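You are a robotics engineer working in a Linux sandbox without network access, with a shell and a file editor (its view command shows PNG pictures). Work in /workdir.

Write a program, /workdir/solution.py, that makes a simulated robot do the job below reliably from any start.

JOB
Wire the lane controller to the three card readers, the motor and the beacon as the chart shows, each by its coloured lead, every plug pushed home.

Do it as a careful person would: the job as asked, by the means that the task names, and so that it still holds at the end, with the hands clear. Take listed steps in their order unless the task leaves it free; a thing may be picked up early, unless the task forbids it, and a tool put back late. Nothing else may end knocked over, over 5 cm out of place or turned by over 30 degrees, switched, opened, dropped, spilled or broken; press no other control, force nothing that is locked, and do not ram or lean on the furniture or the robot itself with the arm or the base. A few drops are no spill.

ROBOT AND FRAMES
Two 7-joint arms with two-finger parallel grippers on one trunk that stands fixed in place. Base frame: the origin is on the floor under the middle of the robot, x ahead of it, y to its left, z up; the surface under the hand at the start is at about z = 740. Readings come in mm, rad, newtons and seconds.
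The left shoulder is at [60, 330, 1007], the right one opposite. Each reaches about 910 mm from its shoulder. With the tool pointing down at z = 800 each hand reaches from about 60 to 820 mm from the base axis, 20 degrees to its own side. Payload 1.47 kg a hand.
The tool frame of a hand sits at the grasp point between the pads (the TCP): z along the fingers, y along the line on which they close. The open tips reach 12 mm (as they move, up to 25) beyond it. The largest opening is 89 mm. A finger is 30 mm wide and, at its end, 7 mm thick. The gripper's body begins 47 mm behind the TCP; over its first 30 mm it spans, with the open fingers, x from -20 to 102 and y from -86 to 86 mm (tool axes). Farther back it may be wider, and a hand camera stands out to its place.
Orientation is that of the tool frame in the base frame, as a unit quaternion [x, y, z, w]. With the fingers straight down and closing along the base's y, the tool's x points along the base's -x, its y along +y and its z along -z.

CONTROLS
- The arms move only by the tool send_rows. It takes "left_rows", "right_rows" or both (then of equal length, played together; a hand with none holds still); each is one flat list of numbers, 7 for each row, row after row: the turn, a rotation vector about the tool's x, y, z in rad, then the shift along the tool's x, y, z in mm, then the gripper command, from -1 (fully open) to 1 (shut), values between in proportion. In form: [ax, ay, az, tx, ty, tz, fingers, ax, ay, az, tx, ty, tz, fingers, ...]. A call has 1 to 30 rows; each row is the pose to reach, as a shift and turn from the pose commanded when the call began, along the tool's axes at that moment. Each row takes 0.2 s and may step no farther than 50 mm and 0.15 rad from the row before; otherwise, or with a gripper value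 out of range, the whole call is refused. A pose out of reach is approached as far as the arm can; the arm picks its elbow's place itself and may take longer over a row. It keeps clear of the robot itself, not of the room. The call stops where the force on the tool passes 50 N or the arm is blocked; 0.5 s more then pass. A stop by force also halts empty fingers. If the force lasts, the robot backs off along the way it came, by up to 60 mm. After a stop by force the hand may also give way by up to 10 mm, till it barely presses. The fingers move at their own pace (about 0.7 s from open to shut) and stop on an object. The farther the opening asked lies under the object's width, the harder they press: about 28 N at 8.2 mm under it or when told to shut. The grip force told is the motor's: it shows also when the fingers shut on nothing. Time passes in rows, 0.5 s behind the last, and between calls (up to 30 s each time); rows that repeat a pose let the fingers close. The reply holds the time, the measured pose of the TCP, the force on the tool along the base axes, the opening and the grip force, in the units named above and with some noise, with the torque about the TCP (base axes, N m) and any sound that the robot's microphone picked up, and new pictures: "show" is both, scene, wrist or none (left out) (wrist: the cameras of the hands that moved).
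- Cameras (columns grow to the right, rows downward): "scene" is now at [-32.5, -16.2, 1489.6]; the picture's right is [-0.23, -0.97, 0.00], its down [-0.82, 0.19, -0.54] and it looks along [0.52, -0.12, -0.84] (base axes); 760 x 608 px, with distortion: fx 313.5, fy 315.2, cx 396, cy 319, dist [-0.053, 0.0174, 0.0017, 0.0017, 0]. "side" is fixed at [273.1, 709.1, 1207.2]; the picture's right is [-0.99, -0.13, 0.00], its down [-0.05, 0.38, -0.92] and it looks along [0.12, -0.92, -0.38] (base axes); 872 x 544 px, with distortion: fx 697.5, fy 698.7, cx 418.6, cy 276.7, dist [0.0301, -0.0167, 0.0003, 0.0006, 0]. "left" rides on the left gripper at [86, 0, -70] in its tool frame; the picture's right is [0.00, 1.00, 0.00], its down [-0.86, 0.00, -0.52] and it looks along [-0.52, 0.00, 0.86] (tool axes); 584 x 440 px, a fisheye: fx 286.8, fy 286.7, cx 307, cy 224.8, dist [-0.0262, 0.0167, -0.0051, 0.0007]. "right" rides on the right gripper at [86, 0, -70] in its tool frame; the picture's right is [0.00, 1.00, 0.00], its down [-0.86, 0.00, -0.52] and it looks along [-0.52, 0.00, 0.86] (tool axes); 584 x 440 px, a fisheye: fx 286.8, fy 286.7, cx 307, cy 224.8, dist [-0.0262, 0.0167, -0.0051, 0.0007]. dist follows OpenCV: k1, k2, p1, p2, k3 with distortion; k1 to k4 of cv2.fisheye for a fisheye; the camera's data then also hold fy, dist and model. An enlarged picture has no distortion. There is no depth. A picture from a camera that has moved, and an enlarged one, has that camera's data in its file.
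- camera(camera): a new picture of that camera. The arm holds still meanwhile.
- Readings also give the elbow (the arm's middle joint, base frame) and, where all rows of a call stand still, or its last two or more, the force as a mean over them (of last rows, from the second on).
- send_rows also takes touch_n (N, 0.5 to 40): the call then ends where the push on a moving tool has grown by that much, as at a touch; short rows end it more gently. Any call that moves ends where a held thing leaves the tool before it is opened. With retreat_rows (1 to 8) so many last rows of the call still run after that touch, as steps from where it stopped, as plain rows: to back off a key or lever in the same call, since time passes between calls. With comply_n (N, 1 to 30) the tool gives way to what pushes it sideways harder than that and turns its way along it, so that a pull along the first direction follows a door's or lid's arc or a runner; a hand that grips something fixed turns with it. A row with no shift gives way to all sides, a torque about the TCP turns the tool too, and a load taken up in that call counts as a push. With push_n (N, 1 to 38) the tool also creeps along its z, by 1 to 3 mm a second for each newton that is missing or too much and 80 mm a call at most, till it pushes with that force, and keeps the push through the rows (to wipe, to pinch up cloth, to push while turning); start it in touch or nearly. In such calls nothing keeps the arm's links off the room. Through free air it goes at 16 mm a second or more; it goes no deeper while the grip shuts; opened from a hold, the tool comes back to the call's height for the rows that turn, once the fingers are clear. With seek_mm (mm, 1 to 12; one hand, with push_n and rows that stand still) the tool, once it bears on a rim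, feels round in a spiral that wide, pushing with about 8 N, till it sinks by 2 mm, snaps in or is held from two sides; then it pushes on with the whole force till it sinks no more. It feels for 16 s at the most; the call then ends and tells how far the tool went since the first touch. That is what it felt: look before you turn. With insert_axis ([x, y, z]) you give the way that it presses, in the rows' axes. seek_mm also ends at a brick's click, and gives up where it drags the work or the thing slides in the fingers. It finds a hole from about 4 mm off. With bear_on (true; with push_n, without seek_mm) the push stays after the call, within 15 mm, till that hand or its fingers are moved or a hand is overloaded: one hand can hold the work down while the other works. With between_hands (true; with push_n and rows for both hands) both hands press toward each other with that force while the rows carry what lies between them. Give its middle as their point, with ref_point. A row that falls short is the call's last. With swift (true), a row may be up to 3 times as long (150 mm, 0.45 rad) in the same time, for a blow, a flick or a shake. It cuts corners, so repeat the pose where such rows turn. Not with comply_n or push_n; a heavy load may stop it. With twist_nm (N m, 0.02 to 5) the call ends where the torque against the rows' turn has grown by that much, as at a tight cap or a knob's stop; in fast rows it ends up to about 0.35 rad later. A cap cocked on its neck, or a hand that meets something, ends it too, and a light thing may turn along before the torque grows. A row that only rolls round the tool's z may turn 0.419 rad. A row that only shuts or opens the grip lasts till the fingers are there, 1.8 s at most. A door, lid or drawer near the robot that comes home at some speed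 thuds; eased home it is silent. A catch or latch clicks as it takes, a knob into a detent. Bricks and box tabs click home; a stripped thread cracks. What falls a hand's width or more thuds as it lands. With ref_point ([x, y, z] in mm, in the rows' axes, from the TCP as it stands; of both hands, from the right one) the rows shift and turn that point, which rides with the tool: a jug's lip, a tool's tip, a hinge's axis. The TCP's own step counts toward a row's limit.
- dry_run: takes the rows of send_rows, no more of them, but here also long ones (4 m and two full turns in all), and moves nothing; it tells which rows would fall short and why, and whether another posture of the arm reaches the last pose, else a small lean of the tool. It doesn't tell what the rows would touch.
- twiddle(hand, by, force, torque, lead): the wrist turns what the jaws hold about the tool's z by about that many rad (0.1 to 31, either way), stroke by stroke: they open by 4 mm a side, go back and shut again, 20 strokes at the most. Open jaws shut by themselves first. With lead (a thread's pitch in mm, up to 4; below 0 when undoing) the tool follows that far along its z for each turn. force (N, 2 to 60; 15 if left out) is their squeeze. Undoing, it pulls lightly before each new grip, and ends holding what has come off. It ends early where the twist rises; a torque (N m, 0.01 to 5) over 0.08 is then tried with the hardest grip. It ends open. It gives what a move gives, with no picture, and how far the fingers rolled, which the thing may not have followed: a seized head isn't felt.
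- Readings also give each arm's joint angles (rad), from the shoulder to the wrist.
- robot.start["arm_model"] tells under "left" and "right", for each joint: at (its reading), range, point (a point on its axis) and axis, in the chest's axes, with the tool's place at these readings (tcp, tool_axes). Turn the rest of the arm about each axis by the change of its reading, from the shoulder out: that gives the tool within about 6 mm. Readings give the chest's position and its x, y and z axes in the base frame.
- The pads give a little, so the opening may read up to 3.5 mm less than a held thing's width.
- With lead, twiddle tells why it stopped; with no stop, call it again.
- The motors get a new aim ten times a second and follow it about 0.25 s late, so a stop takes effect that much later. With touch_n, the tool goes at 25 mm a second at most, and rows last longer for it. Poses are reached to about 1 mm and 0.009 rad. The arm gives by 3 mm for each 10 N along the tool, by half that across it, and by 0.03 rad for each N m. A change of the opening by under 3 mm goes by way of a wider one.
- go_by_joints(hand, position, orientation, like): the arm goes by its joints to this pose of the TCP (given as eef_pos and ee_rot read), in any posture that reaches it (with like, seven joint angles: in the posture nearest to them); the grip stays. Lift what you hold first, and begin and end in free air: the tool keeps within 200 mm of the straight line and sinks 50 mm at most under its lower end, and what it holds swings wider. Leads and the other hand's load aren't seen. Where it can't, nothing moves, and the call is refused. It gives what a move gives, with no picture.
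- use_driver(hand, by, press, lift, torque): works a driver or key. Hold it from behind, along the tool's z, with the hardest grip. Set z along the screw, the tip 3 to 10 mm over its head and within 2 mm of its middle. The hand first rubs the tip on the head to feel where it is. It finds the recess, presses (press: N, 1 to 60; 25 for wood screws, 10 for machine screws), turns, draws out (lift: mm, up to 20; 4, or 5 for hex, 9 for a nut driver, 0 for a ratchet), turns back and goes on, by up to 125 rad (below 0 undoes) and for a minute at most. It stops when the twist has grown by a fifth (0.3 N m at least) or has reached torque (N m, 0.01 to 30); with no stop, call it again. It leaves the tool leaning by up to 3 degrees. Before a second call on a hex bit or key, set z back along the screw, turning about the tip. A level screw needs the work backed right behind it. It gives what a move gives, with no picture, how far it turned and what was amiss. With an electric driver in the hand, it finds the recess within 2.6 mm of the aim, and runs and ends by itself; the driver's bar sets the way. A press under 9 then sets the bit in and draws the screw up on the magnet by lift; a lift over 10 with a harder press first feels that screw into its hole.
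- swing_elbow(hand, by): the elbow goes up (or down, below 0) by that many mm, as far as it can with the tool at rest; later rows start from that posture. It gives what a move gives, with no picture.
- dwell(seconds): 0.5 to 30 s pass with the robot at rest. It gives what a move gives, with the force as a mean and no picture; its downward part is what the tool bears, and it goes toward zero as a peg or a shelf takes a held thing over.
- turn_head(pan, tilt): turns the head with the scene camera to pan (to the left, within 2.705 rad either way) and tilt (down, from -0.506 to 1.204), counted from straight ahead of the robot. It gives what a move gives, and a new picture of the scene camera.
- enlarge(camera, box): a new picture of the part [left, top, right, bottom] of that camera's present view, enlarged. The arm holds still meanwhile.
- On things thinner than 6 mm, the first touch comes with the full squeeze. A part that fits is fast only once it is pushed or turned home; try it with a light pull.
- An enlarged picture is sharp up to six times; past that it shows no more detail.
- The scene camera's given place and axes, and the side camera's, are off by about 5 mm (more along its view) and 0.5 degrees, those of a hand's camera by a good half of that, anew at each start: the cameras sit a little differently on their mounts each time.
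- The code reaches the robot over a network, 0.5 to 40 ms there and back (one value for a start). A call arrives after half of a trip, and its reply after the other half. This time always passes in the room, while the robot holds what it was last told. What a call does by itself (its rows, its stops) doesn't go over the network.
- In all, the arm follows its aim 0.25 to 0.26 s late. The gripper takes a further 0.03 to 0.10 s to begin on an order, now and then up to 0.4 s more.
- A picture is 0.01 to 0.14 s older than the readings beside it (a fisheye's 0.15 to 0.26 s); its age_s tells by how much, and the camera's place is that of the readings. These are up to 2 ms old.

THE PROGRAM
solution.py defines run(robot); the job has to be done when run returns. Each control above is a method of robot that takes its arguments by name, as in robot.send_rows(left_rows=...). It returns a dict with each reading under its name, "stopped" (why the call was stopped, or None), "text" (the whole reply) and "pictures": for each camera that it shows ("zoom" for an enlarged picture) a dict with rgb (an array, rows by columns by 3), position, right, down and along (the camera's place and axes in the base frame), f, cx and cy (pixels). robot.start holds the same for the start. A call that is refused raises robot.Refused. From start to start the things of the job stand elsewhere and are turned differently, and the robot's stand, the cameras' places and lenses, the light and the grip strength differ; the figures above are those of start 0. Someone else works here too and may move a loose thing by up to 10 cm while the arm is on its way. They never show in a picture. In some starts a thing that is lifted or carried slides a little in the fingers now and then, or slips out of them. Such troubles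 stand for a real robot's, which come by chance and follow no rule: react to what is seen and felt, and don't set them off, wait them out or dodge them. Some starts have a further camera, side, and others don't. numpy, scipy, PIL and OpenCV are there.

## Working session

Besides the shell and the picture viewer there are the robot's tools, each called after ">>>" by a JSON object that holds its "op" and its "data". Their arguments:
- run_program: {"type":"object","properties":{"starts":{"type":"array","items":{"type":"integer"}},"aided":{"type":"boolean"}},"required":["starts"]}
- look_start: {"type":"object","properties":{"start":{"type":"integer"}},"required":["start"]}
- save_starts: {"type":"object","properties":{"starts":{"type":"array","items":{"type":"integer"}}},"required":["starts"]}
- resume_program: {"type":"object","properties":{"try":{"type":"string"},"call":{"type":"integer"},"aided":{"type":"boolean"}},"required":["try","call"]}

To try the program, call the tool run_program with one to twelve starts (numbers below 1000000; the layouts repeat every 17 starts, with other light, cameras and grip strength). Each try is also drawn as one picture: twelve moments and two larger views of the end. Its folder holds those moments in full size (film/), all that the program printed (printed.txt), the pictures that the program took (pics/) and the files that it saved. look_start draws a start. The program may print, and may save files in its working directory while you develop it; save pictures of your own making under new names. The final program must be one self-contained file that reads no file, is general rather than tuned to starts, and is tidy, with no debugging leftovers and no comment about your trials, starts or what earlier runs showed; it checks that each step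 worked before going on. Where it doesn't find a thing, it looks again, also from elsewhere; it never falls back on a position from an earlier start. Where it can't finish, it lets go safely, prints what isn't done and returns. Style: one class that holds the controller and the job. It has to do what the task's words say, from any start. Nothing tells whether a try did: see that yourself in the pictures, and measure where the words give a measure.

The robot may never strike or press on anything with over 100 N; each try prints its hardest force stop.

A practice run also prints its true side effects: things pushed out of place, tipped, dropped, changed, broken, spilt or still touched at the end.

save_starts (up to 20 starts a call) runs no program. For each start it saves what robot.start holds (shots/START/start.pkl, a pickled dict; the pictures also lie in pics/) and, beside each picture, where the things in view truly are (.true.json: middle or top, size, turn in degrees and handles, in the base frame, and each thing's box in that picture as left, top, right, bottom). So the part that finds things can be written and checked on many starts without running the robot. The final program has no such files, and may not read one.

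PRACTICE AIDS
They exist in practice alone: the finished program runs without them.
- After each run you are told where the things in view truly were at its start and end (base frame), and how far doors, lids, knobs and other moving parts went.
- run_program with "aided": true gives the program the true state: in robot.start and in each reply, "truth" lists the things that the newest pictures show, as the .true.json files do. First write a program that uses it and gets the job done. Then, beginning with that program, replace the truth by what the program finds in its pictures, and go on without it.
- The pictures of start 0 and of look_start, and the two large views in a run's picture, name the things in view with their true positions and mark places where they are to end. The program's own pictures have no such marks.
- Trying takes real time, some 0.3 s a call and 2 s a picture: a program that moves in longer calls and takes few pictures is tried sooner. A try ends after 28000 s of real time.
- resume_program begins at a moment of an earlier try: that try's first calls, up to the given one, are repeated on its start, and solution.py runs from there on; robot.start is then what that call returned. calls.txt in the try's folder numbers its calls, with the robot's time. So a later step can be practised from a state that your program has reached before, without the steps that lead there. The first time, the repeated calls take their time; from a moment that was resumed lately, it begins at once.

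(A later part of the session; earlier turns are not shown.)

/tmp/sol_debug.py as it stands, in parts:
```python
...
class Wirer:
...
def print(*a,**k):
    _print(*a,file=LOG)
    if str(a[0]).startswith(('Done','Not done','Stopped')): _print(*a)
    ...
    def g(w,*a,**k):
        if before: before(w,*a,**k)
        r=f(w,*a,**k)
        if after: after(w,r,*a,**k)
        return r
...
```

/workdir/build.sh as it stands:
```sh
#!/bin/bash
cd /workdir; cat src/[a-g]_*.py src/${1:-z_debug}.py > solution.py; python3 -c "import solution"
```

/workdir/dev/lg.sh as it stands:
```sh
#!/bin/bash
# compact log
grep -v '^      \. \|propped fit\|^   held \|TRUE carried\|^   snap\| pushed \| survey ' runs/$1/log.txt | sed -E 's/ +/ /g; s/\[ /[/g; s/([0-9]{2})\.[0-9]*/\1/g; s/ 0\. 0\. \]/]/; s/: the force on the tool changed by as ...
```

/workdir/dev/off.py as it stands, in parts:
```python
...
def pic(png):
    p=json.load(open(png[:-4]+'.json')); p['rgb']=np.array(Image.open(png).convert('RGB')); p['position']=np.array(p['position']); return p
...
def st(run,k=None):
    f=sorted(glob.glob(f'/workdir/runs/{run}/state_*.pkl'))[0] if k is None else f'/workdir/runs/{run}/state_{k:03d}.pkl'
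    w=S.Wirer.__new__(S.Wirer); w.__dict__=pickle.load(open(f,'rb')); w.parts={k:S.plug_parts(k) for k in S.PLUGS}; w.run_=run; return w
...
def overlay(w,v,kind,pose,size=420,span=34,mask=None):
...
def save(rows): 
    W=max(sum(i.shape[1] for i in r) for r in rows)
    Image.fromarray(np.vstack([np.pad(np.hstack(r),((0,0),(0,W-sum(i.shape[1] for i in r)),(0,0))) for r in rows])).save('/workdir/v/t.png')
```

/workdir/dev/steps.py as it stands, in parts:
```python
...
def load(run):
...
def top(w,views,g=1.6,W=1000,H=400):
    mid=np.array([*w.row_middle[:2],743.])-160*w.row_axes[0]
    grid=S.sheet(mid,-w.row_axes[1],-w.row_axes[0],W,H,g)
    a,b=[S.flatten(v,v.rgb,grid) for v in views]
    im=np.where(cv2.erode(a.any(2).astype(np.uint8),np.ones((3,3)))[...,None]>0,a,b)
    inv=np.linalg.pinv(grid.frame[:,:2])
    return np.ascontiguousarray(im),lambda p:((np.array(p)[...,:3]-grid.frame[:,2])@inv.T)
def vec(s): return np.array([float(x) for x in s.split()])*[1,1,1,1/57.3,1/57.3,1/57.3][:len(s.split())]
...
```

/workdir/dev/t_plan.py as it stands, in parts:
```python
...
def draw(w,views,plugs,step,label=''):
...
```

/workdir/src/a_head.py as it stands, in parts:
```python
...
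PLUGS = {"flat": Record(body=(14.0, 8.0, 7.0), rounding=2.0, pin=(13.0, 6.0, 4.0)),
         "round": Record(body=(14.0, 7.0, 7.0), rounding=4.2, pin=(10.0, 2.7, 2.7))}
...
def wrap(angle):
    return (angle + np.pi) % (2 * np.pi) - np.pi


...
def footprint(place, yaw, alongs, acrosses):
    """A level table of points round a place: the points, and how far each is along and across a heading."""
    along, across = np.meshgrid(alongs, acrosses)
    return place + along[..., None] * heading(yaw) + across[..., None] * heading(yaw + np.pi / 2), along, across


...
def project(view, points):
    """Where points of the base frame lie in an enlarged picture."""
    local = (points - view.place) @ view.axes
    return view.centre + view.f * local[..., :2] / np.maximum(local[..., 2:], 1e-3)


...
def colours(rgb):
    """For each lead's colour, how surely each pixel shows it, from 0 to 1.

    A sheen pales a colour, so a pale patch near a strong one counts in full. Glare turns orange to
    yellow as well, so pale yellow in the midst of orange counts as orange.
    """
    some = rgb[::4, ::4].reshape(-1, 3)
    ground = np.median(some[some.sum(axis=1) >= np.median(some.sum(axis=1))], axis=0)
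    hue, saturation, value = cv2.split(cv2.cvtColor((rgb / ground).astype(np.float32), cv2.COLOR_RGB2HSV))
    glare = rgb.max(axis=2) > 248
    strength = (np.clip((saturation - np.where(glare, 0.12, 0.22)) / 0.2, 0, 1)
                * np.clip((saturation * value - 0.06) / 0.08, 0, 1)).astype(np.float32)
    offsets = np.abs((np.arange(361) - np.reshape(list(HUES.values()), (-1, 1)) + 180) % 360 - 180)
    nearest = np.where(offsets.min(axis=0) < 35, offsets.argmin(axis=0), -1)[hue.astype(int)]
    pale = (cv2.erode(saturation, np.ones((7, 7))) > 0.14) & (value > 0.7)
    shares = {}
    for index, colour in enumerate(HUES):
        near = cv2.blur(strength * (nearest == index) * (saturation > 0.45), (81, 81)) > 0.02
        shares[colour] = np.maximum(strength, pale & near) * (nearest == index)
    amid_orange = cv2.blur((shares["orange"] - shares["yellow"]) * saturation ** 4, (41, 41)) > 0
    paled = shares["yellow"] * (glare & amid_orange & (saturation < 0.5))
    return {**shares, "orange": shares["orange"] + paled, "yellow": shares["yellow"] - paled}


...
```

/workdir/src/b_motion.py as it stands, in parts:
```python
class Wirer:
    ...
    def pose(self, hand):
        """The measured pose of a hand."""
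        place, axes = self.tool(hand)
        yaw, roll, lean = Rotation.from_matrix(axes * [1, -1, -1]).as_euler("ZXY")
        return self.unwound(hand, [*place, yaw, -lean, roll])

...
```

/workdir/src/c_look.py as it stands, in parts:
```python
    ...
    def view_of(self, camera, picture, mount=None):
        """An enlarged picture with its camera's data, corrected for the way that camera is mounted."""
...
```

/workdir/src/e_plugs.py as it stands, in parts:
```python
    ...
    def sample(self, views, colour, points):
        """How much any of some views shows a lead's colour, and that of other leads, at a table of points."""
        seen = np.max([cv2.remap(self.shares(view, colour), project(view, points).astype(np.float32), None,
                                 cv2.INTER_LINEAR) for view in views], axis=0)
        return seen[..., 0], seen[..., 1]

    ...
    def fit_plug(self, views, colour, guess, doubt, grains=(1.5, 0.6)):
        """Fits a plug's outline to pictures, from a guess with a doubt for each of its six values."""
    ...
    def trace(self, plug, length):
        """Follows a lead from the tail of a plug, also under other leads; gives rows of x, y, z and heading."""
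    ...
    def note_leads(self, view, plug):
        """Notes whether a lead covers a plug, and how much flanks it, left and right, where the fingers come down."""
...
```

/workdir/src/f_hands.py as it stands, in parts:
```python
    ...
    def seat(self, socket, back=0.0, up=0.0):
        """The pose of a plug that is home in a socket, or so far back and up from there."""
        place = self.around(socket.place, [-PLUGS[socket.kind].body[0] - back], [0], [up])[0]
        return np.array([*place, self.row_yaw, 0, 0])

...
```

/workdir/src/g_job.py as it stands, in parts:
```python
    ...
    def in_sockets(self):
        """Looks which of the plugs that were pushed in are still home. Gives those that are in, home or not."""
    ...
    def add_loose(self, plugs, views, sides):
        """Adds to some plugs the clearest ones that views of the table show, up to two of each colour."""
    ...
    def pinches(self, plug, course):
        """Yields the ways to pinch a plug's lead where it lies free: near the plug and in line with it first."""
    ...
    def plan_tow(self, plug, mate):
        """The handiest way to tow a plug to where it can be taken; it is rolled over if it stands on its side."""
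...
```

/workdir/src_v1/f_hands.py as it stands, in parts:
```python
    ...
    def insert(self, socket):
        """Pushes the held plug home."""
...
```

>>> {"op": "run_program", "data": {"starts": [1016,1015]}}

```text
start 1016: the program ran to its end; ended at 170 s after 107 calls; force stops 0; side effects: none; picture: runs/026_start1016/film.png
truly, at the start (base frame, mm): yellow lead middle [560.0, 117.0, 743.0]; yellow plug middle [560.0, -23.0, 747.0], turned -172.0 degrees; yellow plug middle [599.0, -17.0, 747.0], turned -172.0 degrees; green lead middle [321.0, 36.0, 743.0]; green plug middle [311.0, -103.0, 747.0], turned -176.0 degrees; green plug middle [351.0, -100.0, 747.0], turned -176.0 degrees; blue lead middle [472.0, 138.0, 743.0]; blue plug middle [398.0, 0.0, 747.0], turned 159.0 degrees; blue plug middle [436.0, -14.0, 747.0], turned 159.0 degrees; red lead middle [362.0, -356.0, 743.0]; red plug middle [387.0, -221.0, 747.0], turned -19.0 degrees; red plug middle [425.0, -234.0, 747.0], turned -19.0 degrees; orange lead middle [566.0, -346.0, 743.0]; orange plug middle [541.0, -216.0, 747.0], turned 12.0 degrees; orange plug middle [580.0, -207.0, 747.0], turned 12.0 degrees
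truly, at the end (base frame, mm): yellow lead middle [557.0, 116.0, 743.0]; yellow plug middle [543.0, -24.0, 747.0], turned -176.0 degrees; yellow plug middle [598.0, -17.0, 747.0], turned -172.0 degrees; green lead middle [321.0, 36.0, 743.0]; green plug middle [311.0, -103.0, 747.0], turned -176.0 degrees; green plug middle [351.0, -100.0, 747.0], turned -176.0 degrees; blue lead middle [472.0, 138.0, 743.0]; blue plug middle [398.0, 0.0, 747.0], turned 159.0 degrees; blue plug middle [436.0, -14.0, 747.0], turned 159.0 degrees; red lead middle [362.0, -356.0, 743.0]; red plug middle [387.0, -221.0, 747.0], turned -19.0 degrees; red plug middle [425.0, -234.0, 747.0], turned -19.0 degrees; orange lead middle [565.0, -346.0, 743.0]; orange plug middle [539.0, -216.0, 747.0], turned 12.0 degrees; orange plug middle [575.0, -208.0, 747.0], turned 13.0 degrees
orange plug [ 540.1 -214.9  747. ] 101.0 depth -62.0 pose [ 542.  -214.9  767.7    1.6    0.    -0.6] True
    down [ 542.2 -215.5  776.4] w 0.0 F [0.2, -1.1, 0.2] stopped in row 7 (right hand):
    dragged [ 512.4 -216.   776.5] w 0.0 F [0.1, -0.4, -0.1] None
    dragged [ 482.6 -215.9  776.5] w 0.0 F [-0.6, 0.5, -0.3] None
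   now [(array([ 539., -215.]), np.float64(102.0)), (array([ 579., -208.]), np.float64(100.0))]
orange plug [ 579.5 -207.7  747. ] 100.0 depth -23.0 pose [ 581.3 -207.7  767.7    1.6    0.    -0.6] True
    down [ 581.9 -208.2  776.6] w 0.0 F [0.9, 0.2, 1.0] stopped in row 7 (right hand):
    dragged [ 551.7 -207.9  776.4] w 0.0 F [0.3, -0.5, -0.8] None
    dragged [ 522.4 -208.5  776.5] w 0.0 F [0.0, -0.2, 0.6] None
   now [(array([ 538., -215.]), np.float64(101.0)), (array([ 574., -208.]), np.float64(101.0))]
yellow plug [558.6 -21.3 747. ] 279.0 depth -43.0 pose [561.7 -21.3 767.7  -1.6   0.    0.6] True
    down [561.9 -20.9 775.4] w 0.0 F [0.0, -1.4, 0.3] stopped in row 7 (left hand): 
    dragged [530.5 -21.1 776.5] w 0.0 F [-0.6, 0.1, 4.0] None
    dragged [503.6 -20.1 774.9] w 0.0 F [0.1, 0.3, -0.3] None
   now [(array([542., -22.]), np.float64(275.0)), (array([600., -16.]), np.float64(282.0))]
yellow plug [599.6 -15.7 747. ] 282.0 depth -11 pose [593.6 -15.7 767.7  -1.6   0.    0.6] True
    down [594.2 -15.4 776.9] w 0.0 F [-0.4, -0.1, 0.6] stopped in row 6 (left hand): 
    dragged [563.4 -15.8 777.6] w 0.0 F [0.4, -0.3, 0.3] None
    dragged [534.  -15.3 776.7] w 0.0 F [1.2, 0.3, 2.6] None
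   now [(array([542., -22.]), np.float64(275.0)), (array([599., -16.]), np.float64(283.0))]

start 1015: the program ran to its end; ended at 165 s after 102 calls; force stops 1, the hardest at 50 N; side effects: none; picture: runs/026_start1015/film.png
truly, at the start (base frame, mm): yellow lead middle [624.0, 260.0, 743.0]; yellow plug middle [662.0, 126.0, 747.0], turned -156.0 degrees; yellow plug middle [698.0, 142.0, 747.0], turned -156.0 degrees; green lead middle [471.0, 200.0, 744.0]; green plug middle [424.0, 70.0, 747.0], turned 167.0 degrees; green plug middle [462.0, 61.0, 747.0], turned 167.0 degrees; blue lead middle [442.0, 295.0, 744.0]; blue plug middle [503.0, 156.0, 747.0], turned -150.0 degrees; blue plug middle [539.0, 168.0, 747.0], turned -149.0 degrees; red lead middle [511.0, -146.0, 743.0]; red plug middle [435.0, -32.0, 747.0], turned 25.0 degrees; red plug middle [471.0, -15.0, 747.0], turned 25.0 degrees; orange lead middle [623.0, -246.0, 743.0]; orange plug middle [581.0, -115.0, 747.0], turned 9.0 degrees; orange plug middle [621.0, -109.0, 747.0], turned 9.0 degrees
truly, at the end (base frame, mm): yellow lead middle [620.0, 261.0, 743.0]; yellow plug middle [642.0, 124.0, 747.0], turned -160.0 degrees; yellow plug middle [696.0, 142.0, 747.0], turned -155.0 degrees; green lead middle [471.0, 200.0, 744.0]; green plug middle [424.0, 70.0, 747.0], turned 167.0 degrees; green plug middle [462.0, 61.0, 747.0], turned 167.0 degrees; blue lead middle [442.0, 295.0, 744.0]; blue plug middle [503.0, 156.0, 747.0], turned -150.0 degrees; blue plug middle [539.0, 168.0, 747.0], turned -149.0 degrees; red lead middle [511.0, -146.0, 743.0]; red plug middle [435.0, -32.0, 747.0], turned 25.0 degrees; red plug middle [471.0, -15.0, 747.0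], turned 25.0 degrees; orange lead middle [615.0, -245.0, 743.0]; orange plug middle [562.0, -116.0, 747.0], turned 13.0 degrees; orange plug middle [607.0, -108.0, 747.0], turned 13.0 degrees
orange plug [ 581.5 -116.   747. ] 98.0 depth -122.0 pose [ 583.  -116.   767.7    1.6    0.    -0.6] True
    down [ 584.  -116.3  775. ] w 0.2 F [0.6, -0.1, 0.7] stopped in row 8 (right hand):
    dragged [ 554.7 -116.2  777.2] w 0.2 F [1.7, 0.3, 4.9] None
    dragged [ 523.1 -116.2  773.2] w 0.2 F [0.0, -0.2, 0.2] None
   now [(array([ 565., -117.]), np.float64(101.0)), (array([ 621., -109.]), np.float64(98.0))]
orange plug [ 621.2 -109.4  747. ] 98.0 depth -82.0 pose [ 622.7 -109.4  767.7    1.6    0.    -0.6] True
    down [ 622.2 -108.9  776.3] w 0.2 F [-0.2, -0.6, 0.4] stopped in row 6 (right hand):
    dragged [ 593.9 -109.9  777.2] w 0.2 F [0.3, 0.0, 3.5] None
    dragged [ 560.9 -107.7  776.5] w 0.2 F [0.9, -1.3, 2.3] None
   now [(array([ 563., -117.]), np.float64(102.0)), (array([ 607., -109.]), np.float64(101.0))]
yellow plug [661.6 127.1 747. ] 294.0 depth -33.0 pose [671.3 127.1 767.7  -1.6   0.    0.6] True
    down [671.9 126.8 774.9] w 0.2 F [0.0, 0.0, 0.8] stopped in row 7 (left hand): 
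    dragged [641.9 126.8 776.7] w 0.2 F [2.7, -0.1, 4.0] None
    dragged [618.2 126.9 775.7] w 0.2 F [0.4, 0.3, 0.3] stopped in row 6 (left hand): 
   now [(array([642., 125.]), np.float64(291.0)), (array([699., 143.]), np.float64(295.0))]
yellow plug [698.7 143.4 747. ] 295.0 depth -11 pose [693.6 143.4 767.7  -1.6   0.    0.6] True
    down [694.1 143.9 777.1] w 0.2 F [-1.0, -0.1, -0.2] stopped in row 7 (left hand): 
    dragged [663.8 143.8 777.5] w 0.2 F [0.0, -0.8, -0.2] None
    dragged [634.4 143.7 777.4] w 0.2 F [0.3, 0.0, 0.9] None
   now [(array([642., 125.]), np.float64(291.0)), (array([697., 143.]), np.float64(298.0))]
```

```bash
cd /workdir && python3 - <<'EOF'
import glob,json
from PIL import Image
import numpy as np
ims=[]
for r in ('026_start1016','026_start1015'):
    for f in sorted(glob.glob(f'runs/{r}/pics/*_zoom.png')):
        j=json.load(open(f[:-4]+'.json'))
        if j['position'][1]>600: ims.append(Image.open(f).convert('RGB').resize((420,380)))
print(len(ims))
W=Image.new('RGB',(420*4,380*2))
for i,m in enumerate(ims): W.paste(m,(420*(i%4),380*(i//4)))
W.save('v/t.png')
EOF
grep -n -i 'force\|stop' runs/026_start1015/calls.txt | tail -5
```

```text
8
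```

View /workdir/v/t.png

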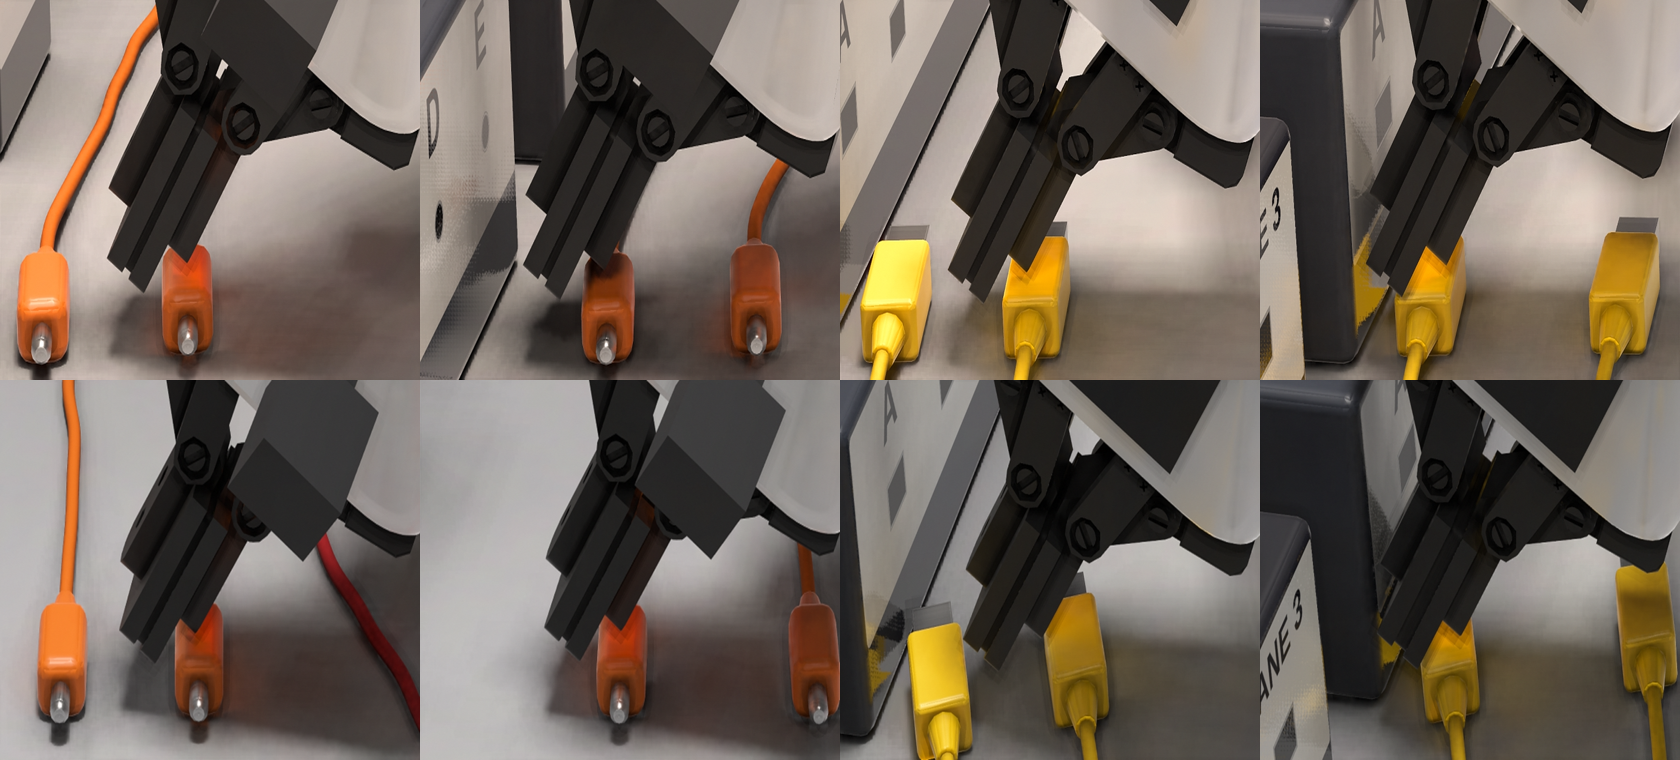

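```bash
cd /workdir && ./build.sh z_debug; ls runs | grep -E '_start(13|30|12|29)$'; cat > dev/t_tows.py <<'EOF'
import sys; sys.path.insert(0,'dev')
from t_plan import *
from itertools import permutations
ims=[]
for a in sys.argv[1:]:
    run,idx,colour=a.split(':'); all_=load(run)
    for i in idx.split(','):
        k,w,pp=all_[int(i)]
        w.overview=views=[w.view_of('scene',pic(p)) for p in pp]; w.setbacks=[]
        plugs=w.in_sockets(); w.add_loose(plugs,views,(230,-230))
        for plug,mate in permutations([p for p in plugs if p.colour==colour],2):
            if plug.socket: continue
            plug.standing=False
            course=w.trace(plug,300); pins=list(w.pinches(plug,course)); step=w.plan_tow(plug,mate)
            print(run,i,plug.pose[:2],'pinches',sorted({p.index for p in pins}),step and int(step.cost))
            im=draw(w,views,plugs,step,f'{run} {i}'); _,px=top(w,views)
            for c in course: cv2.circle(im,tuple(np.round(px(c)).astype(int)),1,(0,0,0),-1)
            ims.append(im)
save([ims[i:i+3] for i in range(0,len(ims),3)])
EOF
rm -f v/t.png; python3 dev/t_tows.py 023_start1016:0,1,2:yellow 019_start30:0,1:yellow; dev/lg.sh 019_start30 | grep -E 'TOW|WIRE|Setb' | head -6
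```

```text
013_start13
014_start13
015_start13
018_start29
019_start30
023_start1016 0 [559.12 -21.43] pinches [np.int64(3), np.int64(5), np.int64(7), np.int64(9), np.int64(11), np.int64(13), np.int64(15), np.int64(17), np.int64(19), np.int64(21), np.int64(23), np.int64(25), np.int64(27), np.int64(41), np.int64(43), np.int64(45), np.int64(47)] 170
023_start1016 0 [600.2  -15.64] pinches [np.int64(17), np.int64(19), np.int64(21), np.int64(23), np.int64(25), np.int64(27), np.int64(29), np.int64(31), np.int64(33), np.int64(35), np.int64(37), np.int64(47), np.int64(49)] 503
023_start1016 1 [519.07  67.4 ] pinches [np.int64(27), np.int64(29), np.int64(31)] 496
023_start1016 1 [599.99 -15.59] pinches [np.int64(43), np.int64(45), np.int64(47)] 737
023_start1016 2 [600.19 -15.29] pinches [np.int64(41), np.int64(43), np.int64(45), np.int64(47)] None
019_start30 0 [559.7  -21.09] pinches [np.int64(3), np.int64(5), np.int64(7), np.int64(9), np.int64(11), np.int64(13), np.int64(15), np.int64(17), np.int64(19), np.int64(21), np.int64(23), np.int64(25), np.int64(27), np.int64(41), np.int64(43), np.int64(45), np.int64(47), np.int64(49)] 146
019_start30 0 [599.9  -15.45] pinches [np.int64(19), np.int64(21), np.int64(29), np.int64(31), np.int64(33), np.int64(35), np.int64(37), np.int64(49)] 467
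019_start30 1 [518.6   45.03] pinches [np.int64(3), np.int64(39), np.int64(41), np.int64(45), np.int64(47), np.int64(49)] 159
019_start30 1 [599.89 -15.57] pinches [np.int64(15), np.int64(17), np.int64(19), np.int64(21), np.int64(23), np.int64(25), np.int64(27), np.int64(29), np.int64(31), np.int64(35), np.int64(37), np.int64(39)] 336
#59 TOW yellow [559 -21 747 278] fit 0.90 fl left at [548 49 743 463] grip [549 44 768 643 14 0. ] to [480 100 768 -46 14 0. ] laid [522 49 747 308] cost 147 cpu 2.6
#74 WIRE yellow [518 45 747 310] fit 0.91 -> 1 left 0.26
#94 TOW yellow [599 -14 747 282] fit 0.85 fl left at [573 232 743 480] grip [575 231 769 683 20 0. ] to [453 292 769 -37 20 0. ] laid [569 73 747 304] cost 448 cpu 2.3
#109 WIRE yellow [555 71 747 304] fit 0.91 -> 3 left 0.26
#129 WIRE orange [541 -214 747 102] fit 0.94 -> 8 right 0.26
#150 TOW orange [580 -207 747 94] fit 0.89 right at [566 -373 743 260] grip [564 -375 769 397 31 0. ] to [403 -414 769 39 31 0. ] laid [526 -297 747 52] cost 334 cpu 1.4
```

View /workdir/v/t.png

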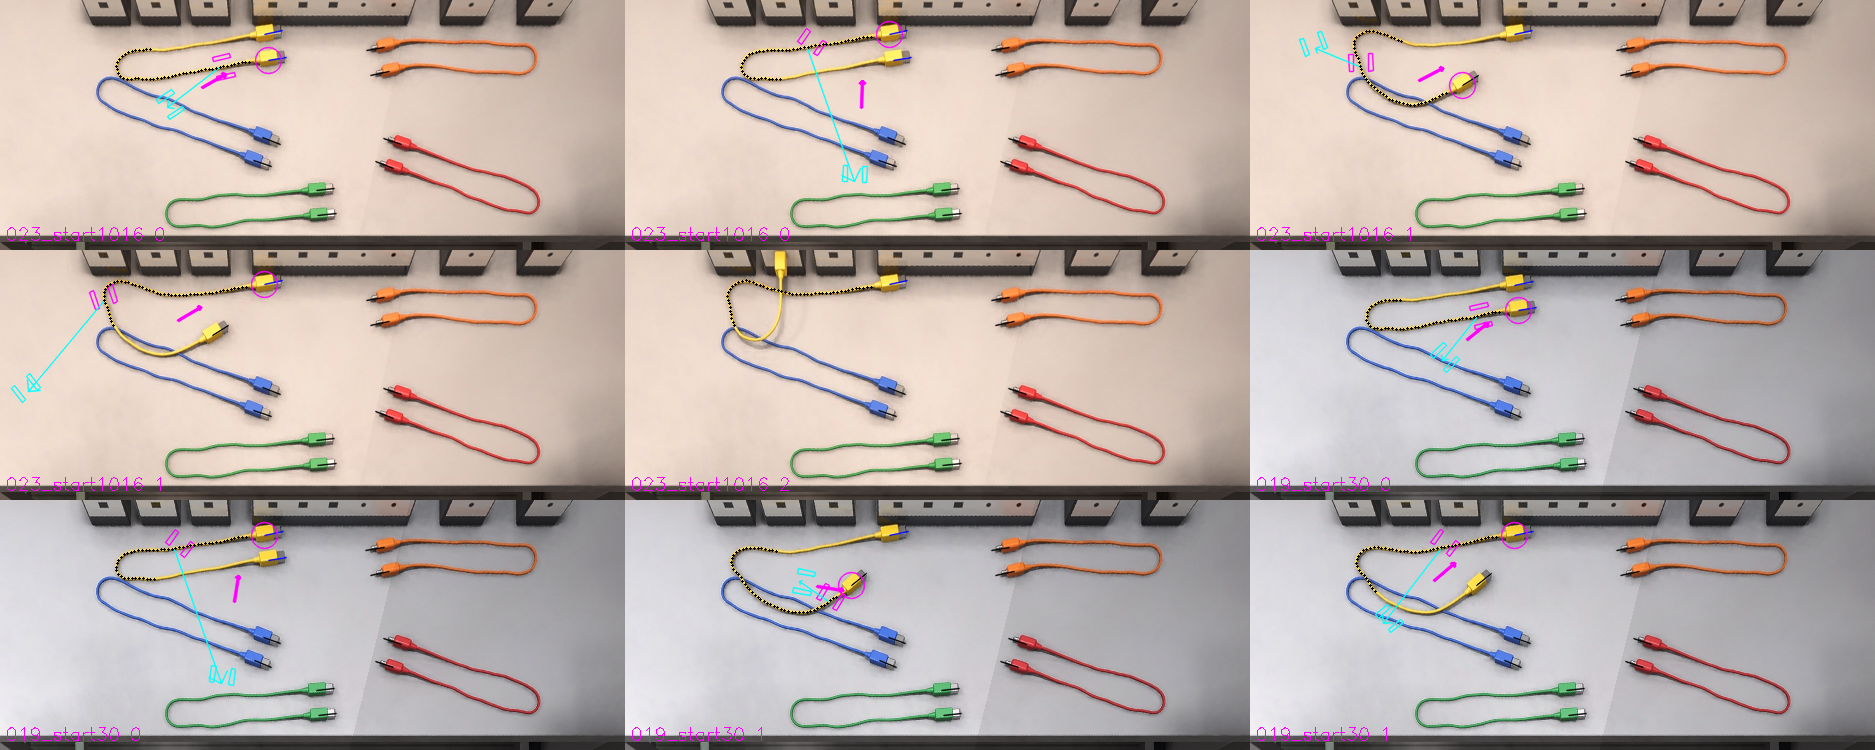

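```bash
cd /workdir && cat > dev/t_dir.py <<'EOF'
"""direction margins in hand views: python3 dev/t_dir.py RUN..."""
import sys,os; sys.path.insert(0,'dev')
os.environ['OMP_NUM_THREADS']='1'; os.environ['OPENBLAS_NUM_THREADS']='1'
from steps import *
from multiprocessing import Pool
def one(run):
    out=[]
    fs=sorted(glob.glob(f'runs/{run}/state_*.pkl'))
    if not fs: return out
    w=st(run,int(fs[-1][-7:-4])); pics=sorted(glob.glob(f'runs/{run}/pics/*_zoom.png'))
    L=open(f'runs/{run}/log.txt').read().split('\n'); step=None
    for l in L:
        m=re.match(r'#(\d+) t\d+ WIRE (\w+) \[(.*?)\].*-> (\d)',l)
        if m: step=(int(m[1]),m[2],vec(m[3]),int(m[4]),' IN ' in l); continue
        if ' TOW ' in l: step=None
        if step and not step[4] and ' inspected ' in l:
            n=int(l.split()[0][1:]); z=[(i,c) for i,(k,c) in enumerate(w.zooms) if step[0]<k<=n and c!='scene']
            views=[w.view_of(c,pic(pics[i])) for i,c in z]; g=step[2]
            f=lambda vs,d:[w.fit_plug(vs,step[1],g+[0,0,0,t,0,0],d) for t in (0,np.pi)]
            a=f(views[:1],S.LYING); b=f(views,S.PROPPED); w.note_leads(views[0],b[0])
            out.append((run,n,step[1],'one',a[0].fit,a[1].fit,b[0].flanks.tolist(),bool(b[0].covered))); out.append((run,n,step[1],'two',b[0].fit,b[1].fit))
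        if step and l.startswith('   held'):
            z=[(i,c,k) for i,(k,c) in enumerate(w.zooms) if k>step[0] and c!='scene'][2]
            s=w.sockets[step[3]]; g=w.seat(s,S.PLUGS[s.kind].pin[0]+19,24); v=w.view_of(z[1],pic(pics[z[0]]))
            a=[w.fit_plug([v],step[1],g+[0,0,0,t,0,0],S.HELD) for t in (0,np.pi)]
            out.append((run,z[2],step[1],'held',a[0].fit,a[1].fit))
    return out
if __name__=='__main__':
    runs=[os.path.basename(r) for a in sys.argv[2:] for r in sorted(glob.glob('runs/'+a))]
    with Pool(os.cpu_count()) as p: R=sum(p.map(one,runs,1),[])
    pickle.dump(R,open(f'v/dir_{sys.argv[1]}.pkl','wb'))
    for kind in ('one','two','held'):
        r=[x for x in R if x[3]==kind]; m=np.array([x[4]-x[5] for x in r])
        print(kind,len(r),'fit pct',np.percentile([x[4] for x in r],[1,5,25,50]),'margin pct',np.percentile(m,[1,5,25,50]))
        for i in np.argsort(m)[:7]: print('    ',*r[i][:3],'%.2f %.2f'%r[i][4:6])
EOF
nproc; time python3 dev/t_dir.py old '022_*' '023_*'
```

```text
2
one 234 fit pct [0.76 0.78 0.91 0.92] margin pct [0.03 0.04 0.09 0.11]
     023_start1019 103 blue 0.90 0.91
     023_start1020 187 blue 0.90 0.91
     023_start1013 315 green 0.67 0.65
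     023_start1020 327 blue 0.93 0.90
     023_start1019 240 blue 0.76 0.73
     023_start1019 271 blue 0.76 0.73
     023_start1019 729 blue 0.78 0.74
two 234 fit pct [0.75 0.76 0.86 0.91] margin pct [0.02 0.03 0.11 0.13]
     023_start1013 315 green 0.65 0.64
     023_start1013 330 green 0.59 0.57
     023_start1019 471 blue 0.76 0.74
     023_start1019 614 blue 0.76 0.73
     023_start1019 458 blue 0.76 0.73
     023_start1019 419 blue 0.76 0.73
     023_start1019 484 blue 0.76 0.74
held 179 fit pct [0.72 0.76 0.83 0.86] margin pct [-0.07 -0.02  0.03  0.06]
     023_start1019 110 blue 0.73 0.82
     023_start1020 194 blue 0.76 0.85
     022_start1004 271 green 0.67 0.73
     023_start1012 310 green 0.74 0.78
     022_start1009 291 green 0.73 0.77
     022_start1009 269 green 0.74 0.78
     023_start1018 257 green 0.74 0.76
real	1m41.995s
user	2m58.764s
sys	0m8.397s
```

```bash
cd /workdir && python3 - <<'EOF'
p='src/a_head.py'; s=open(p).read()
s=s.replace('''    A sheen pales a colour, so a pale patch near a strong one counts in full. Glare turns orange to
    yellow as well, so pale yellow in the midst of orange counts as orange.
''','''    A sheen pales a colour, so a pale patch near a strong one counts in full. Glare turns orange to
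    yellow as well, so pale yellow in the midst of orange counts as orange. White glare has no colour.
''')
s=s.replace('''    glare = rgb.max(axis=2) > 248
''','''    glare = rgb.max(axis=2) > 248
    saturation[rgb.min(axis=2) > 228] = 0
''')
open(p,'w').write(s)
EOF
./build.sh z_debug; python3 dev/t_dir.py new '022_*' '023_*'; python3 - <<'EOF'
import pickle
A=pickle.load(open('/workdir/v/dir_old.pkl','rb')); B=pickle.load(open('/workdir/v/dir_new.pkl','rb'))
for a,b in zip(A,B):
    if abs(a[4]-b[4])>0.02 or abs(a[5]-b[5])>0.03: print(*a[:4],'%.2f %.2f -> %.2f %.2f'%(a[4:6]+b[4:6]))
EOF
```

```text
one 234 fit pct [0.76 0.78 0.91 0.92] margin pct [0.04 0.05 0.1  0.11]
     023_start1013 315 green 0.67 0.65
     023_start1019 240 blue 0.76 0.73
     023_start1019 271 blue 0.76 0.73
     023_start1019 729 blue 0.78 0.74
     023_start1019 575 blue 0.78 0.74
     023_start1019 716 blue 0.78 0.74
     023_start1019 393 blue 0.78 0.74
two 234 fit pct [0.75 0.76 0.86 0.91] margin pct [0.02 0.03 0.11 0.13]
     023_start1013 315 green 0.65 0.64
     023_start1013 330 green 0.59 0.57
     023_start1019 471 blue 0.76 0.74
     023_start1019 614 blue 0.76 0.73
     023_start1019 458 blue 0.76 0.73
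     023_start1019 419 blue 0.76 0.73
     023_start1019 484 blue 0.76 0.74
held 179 fit pct [0.72 0.76 0.83 0.86] margin pct [-0.07 -0.02  0.03  0.07]
     023_start1019 110 blue 0.73 0.82
     023_start1020 194 blue 0.76 0.85
     022_start1004 271 green 0.67 0.73
     023_start1012 310 green 0.74 0.78
     022_start1009 291 green 0.73 0.77
     022_start1009 269 green 0.74 0.78
     023_start1018 257 green 0.74 0.76
023_start1016 187 blue held 0.83 0.83 -> 0.89 0.83
023_start1016 202 green two 0.90 0.81 -> 0.90 0.77
023_start1016 224 green two 0.74 0.65 -> 0.74 0.62
023_start1019 86 yellow held 0.88 0.87 -> 0.88 0.84
023_start1019 103 blue one 0.90 0.91 -> 0.93 0.82
023_start1020 99 yellow two 0.88 0.83 -> 0.88 0.76
023_start1020 187 blue one 0.90 0.91 -> 0.93 0.82
023_start1020 327 blue one 0.93 0.90 -> 0.94 0.79
```

```bash
cd /workdir && dev/lg.sh 023_start1013 | grep -E 'WIRE|TOW|Setb|took|!#' | cut -c1-130 | head -70; rm -f v/t.png; python3 dev/steps.py 023_start1013 0,7,8,10,12,14,15,16,17,18,19,21
```

```text
#54 WIRE orange [611 -46 747 116] fit 0.88 -> 8 right 0.26
 #63 took 14 asked 0 27
#76 WIRE orange [576 -68 747 95] fit 0.88 -> 7 right 0.26
 #85 took 13 asked 0 28
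#98 WIRE yellow [631 55 747 271] fit 0.91 fl -> 1 left 0.1
 #107 took 16 asked 0 28
#120 TOW yellow [670 60 747 276] fit 0.92 left at [668 108 743 460] grip [666 109 769 683 31 0. ] to [563 85 769 6.1 31 0. ] laid 
 #127 took 2.9 asked 0 28
#135 WIRE yellow [604 75 747 282] fit 0.92 -> 3 left 0.26
 #144 took 15 asked 0 27
#156 WIRE blue [555 199 747 290] fit 0.93 -> 0 left 0.26
 #165 took 13 asked 0 27
Setback: a blue plug stands on its narrow side.
#171 WIRE red [463 31 747 55] fit 0.90 -> 9 right 0.26
 #180 took 14 asked 0 27
#193 WIRE red [432 50 747 96] fit 0.90 -> 6 left 0.26
 #202 took 13 asked 0 28
#215 WIRE blue [514 187 747 280] fit 0.93 -> 0 left 0.26
 #224 took 13 asked 0 27
Setback: a blue plug stands on its narrow side.
#230 TOW blue [556 200 747 290] fit 0.94 left at [544 246 743 465] grip [545 241 768 645 14 0. ] to [533 285 772 -91 14 54] laid [
 #237 took 3.3 asked 0 25
#245 WIRE blue [556 239 747 262] fit 0.92 -> 0 left 0.26
 #254 took 15 asked 0 28
#267 TOW blue [522 191 747 278] fit 0.94 left at [518 238 743 453] grip [518 233 768 633 14 0. ] to [493 277 772 -86 14 54] laid [
 #274 took 3.1 asked 0 28
#282 WIRE blue [520 233 747 273] fit 0.92 -> 5 left 0.26
 #291 took 16 asked 0 28
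#308 WIRE green [469 217 747 383] fit 0.73 fl -> 2 left 0.1
 !#317 send_rows stopped in row 6 (left hand) touch [] [([-0.8, -0.4, 2.2], 24)] []
Setback: the left hand met something.
#323 WIRE green [488 233 747 58] fit 0.63 COV fl -> 4 left 0.1
 !#332 send_rows stopped in row 6 (left hand) touch [] [([-0.4, -0.1, 0.9], 24)] []
Setback: the left hand met something.
#342 WIRE green [463 212 747 221] fit 0.73 fl -> 4 left 0.1
 !#349 send_rows stopped in row 5 (left hand) touch [] [([-0.9, 0.3, 1.1], 23)] []
Setback: the left hand met something.
#363 WIRE green [448 212 747 188] fit 0.00 COV fl -> 4 left 0.1
 !#372 send_rows stopped in row 6 (left hand) touch [] [([-0.5, 0.0, 1.0], 23)] []
Setback: the left hand met something.
#386 TOW green [448 211 747 188] fit 0.00 COV fl left at [503 344 743 465] grip [501 349 768 465 14 0. ] to [485 485 768 121 14 0.
 #393 took 2.6 asked 0 28
#401 WIRE green [520 301 747 254] fit 0.84 fl -> 2 left 0.1
 !#408 send_rows stopped in row 5 (left hand) touch [] [([-0.7, 0.2, 1.0], 23)] []
Setback: the left hand met something.
#414 WIRE green [520 335 747 247] fit 0.77 fl -> 2 left 0.1
Setback: the left hand met something.
#428 WIRE green [519 301 747 253] fit 0.81 fl -> 2 left 0.1
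 !#435 send_rows stopped in row 5 (left hand) touch [] [([-0.2, 0.0, 0.7], 24)] []
Setback: the left hand met something.
#441 WIRE green [520 334 747 246] fit 0.77 fl -> 2 left 0.1
Setback: the left hand met something.
#455 TOW green [517 301 747 251] fit 0.81 fl left at [540 441 743 454] grip [539 446 768 454 14 0. ] to [424 546 768 130 14 0. ] l
 #462 took 2.8 asked 0 28
#470 WIRE green [536 329 747 263] fit 0.90 fl -> 2 left 0.1
 #479 took 16 asked 17 0.1
 #480 took 15 asked 0 28
#493 WIRE green [475 354 747 265] fit 0.89 -> 4 left 0.26
 #502 took 16 asked 0 27
```

View /workdir/v/t.png

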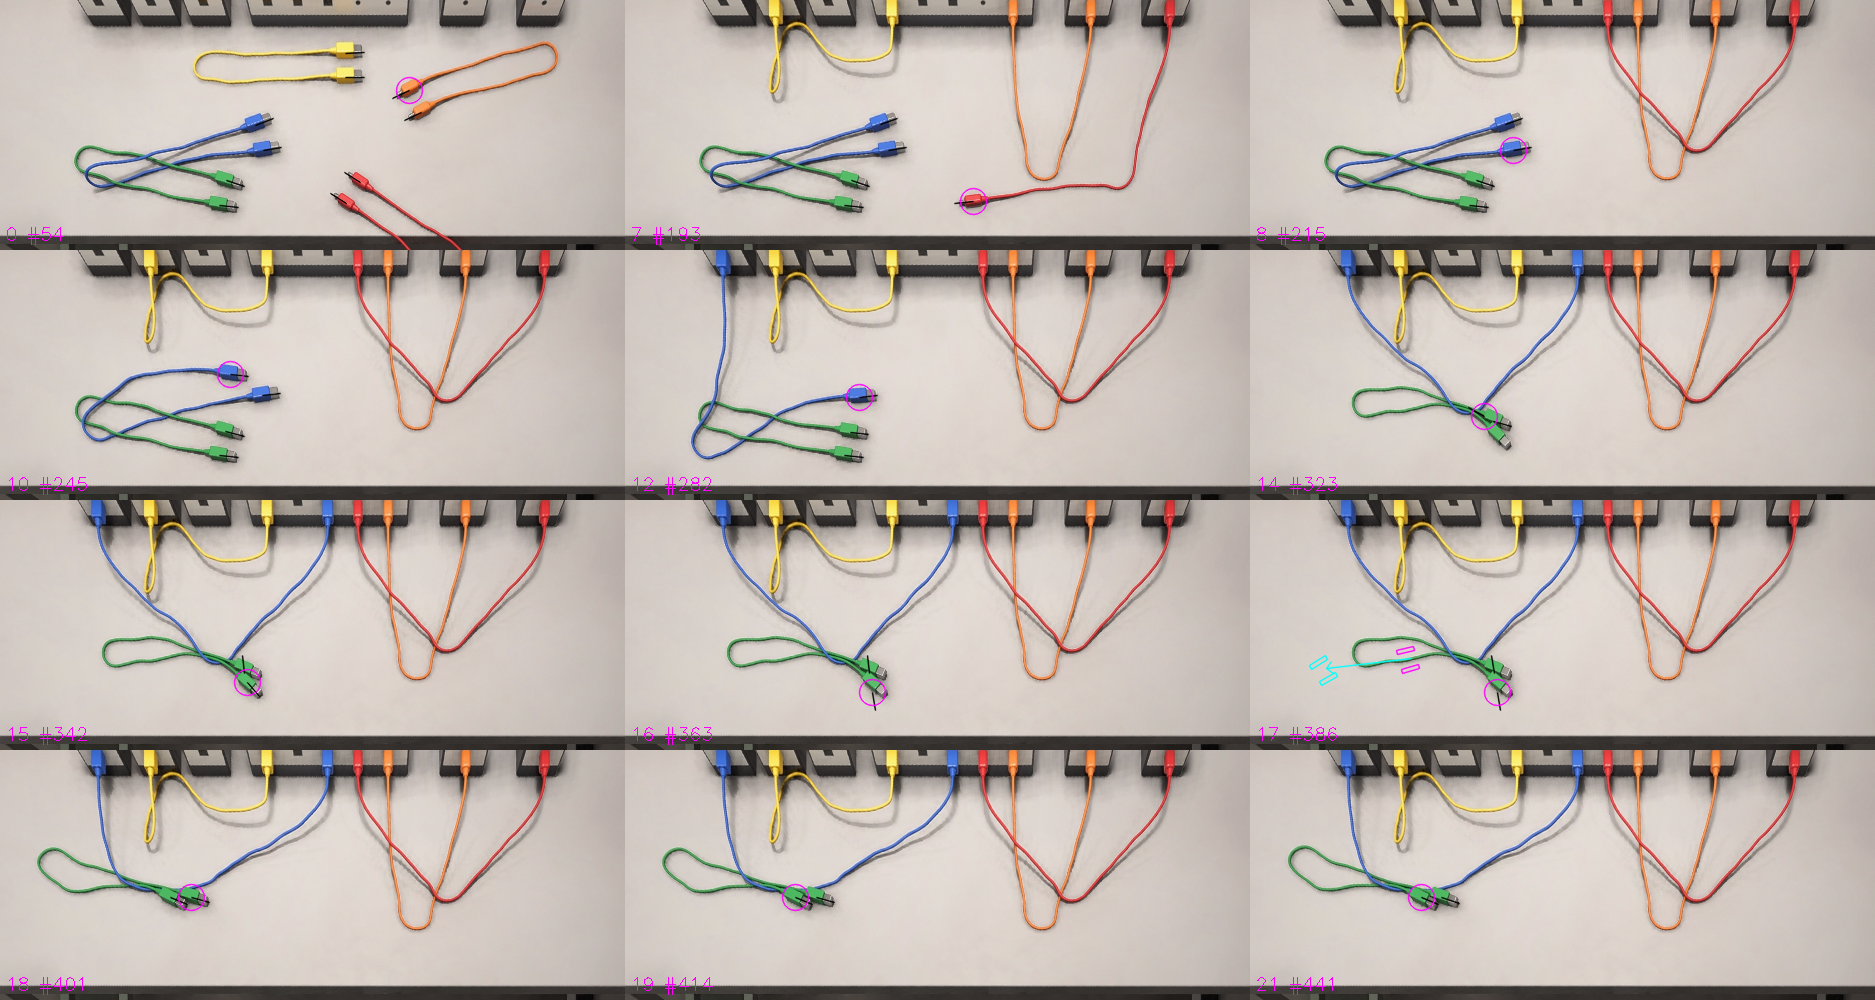

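```bash
cd /workdir && cat > dev/t_pin.py <<'EOF'
import sys,os; sys.path.insert(0,'dev')
os.environ['OMP_NUM_THREADS']='1'; os.environ['OPENBLAS_NUM_THREADS']='1'
from steps import *
from multiprocessing import Pool
def one(run):
    out=[]
    fs=sorted(glob.glob(f'runs/{run}/state_*.pkl'))
    if not fs: return out
    w=st(run,int(fs[-1][-7:-4])); pics=sorted(glob.glob(f'runs/{run}/pics/*_zoom.png'))
    L=open(f'runs/{run}/log.txt').read().split('\n'); step=None; done=set()
    for l in L:
        m=re.match(r'#(\d+) t\d+ WIRE (\w+) \[(.*?)\].*-> (\d)',l)
        if m: step=(int(m[1]),m[2],vec(m[3]),int(m[4]),' IN ' in l); continue
        if ' TOW ' in l: step=None
        if step and not step[4] and ' inspected ' in l and float(re.search(r'fit ([\d.]+)',l)[1])>0.7:
            n=int(l.split()[0][1:]); g=vec(re.search(r'\[(.*?)\]',l)[1])
            if abs(S.wrap(g[3]-step[2][3]))>2: g[3]+=np.pi
            for i,c in [(i,c) for i,(k,c) in enumerate(w.zooms) if step[0]<k<=n and c!='scene']:
                v=w.view_of(c,pic(pics[i])); P,_,_=S.footprint(g[:3]+[0,0,3],g[3],np.arange(17,22.),np.arange(-1.5,1.6))
                kind=w.wiring[step[1]][0].kind
                own,other=w.sample([v],step[1],P)
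                if (own+other).mean()>0.15: out.append(((own+other).mean(),run,n,step[1],overlay(w,v,kind,g,230),overlay(w,v,kind,g,230,mask=step[1]),np.median(cv2.remap(v.rgb,S.project(v,P).astype(np.float32),None,1).reshape(-1,3),axis=0),own.mean()))
    return out
if __name__=='__main__':
    runs=[os.path.basename(r) for a in sys.argv[1:] for r in sorted(glob.glob('runs/'+a))]
    with Pool(2) as p: R=sorted(sum(p.map(one,runs,1),[]),key=lambda x:-x[0])
    print(len(R))
    for r in R[:16]: print('%.2f own %.2f'%(r[0],r[7]),*r[1:4],r[6])
    save([[im for r in R[i:i+4] for im in r[4:6]] for i in range(0,min(16,len(R)),4)])
EOF
rm -f v/t.png; python3 dev/t_pin.py '017_*' '018_*' '019_*' '022_*' '023_*'
```

```text
42
1.00 own 1.00 023_start1013 315 green [ 77.5 177.5  91. ]
1.00 own 1.00 023_start1013 315 green [34.5 77.  37.5]
1.00 own 1.00 023_start1013 330 green [ 73.  154.5  81.5]
1.00 own 1.00 023_start1013 330 green [47.  92.  48.5]
1.00 own 1.00 023_start1019 380 blue [ 54.  92. 176.]
1.00 own 1.00 023_start1019 380 blue [25. 35. 69.]
1.00 own 1.00 023_start1019 406 blue [ 56.  96. 184.]
1.00 own 1.00 023_start1019 406 blue [30.5 43.  83. ]
1.00 own 1.00 023_start1019 432 blue [ 51.  87. 168.]
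1.00 own 1.00 023_start1019 432 blue [30. 42. 82.]
1.00 own 1.00 023_start1019 445 blue [ 59. 100. 190.]
1.00 own 1.00 023_start1019 445 blue [24. 34. 68.]
1.00 own 1.00 023_start1019 510 blue [ 52.  90. 173.]
1.00 own 1.00 023_start1019 510 blue [25.5 37.  72. ]
1.00 own 1.00 023_start1019 523 blue [ 62. 105. 199.]
1.00 own 1.00 023_start1019 523 blue [25. 37. 72.]
```

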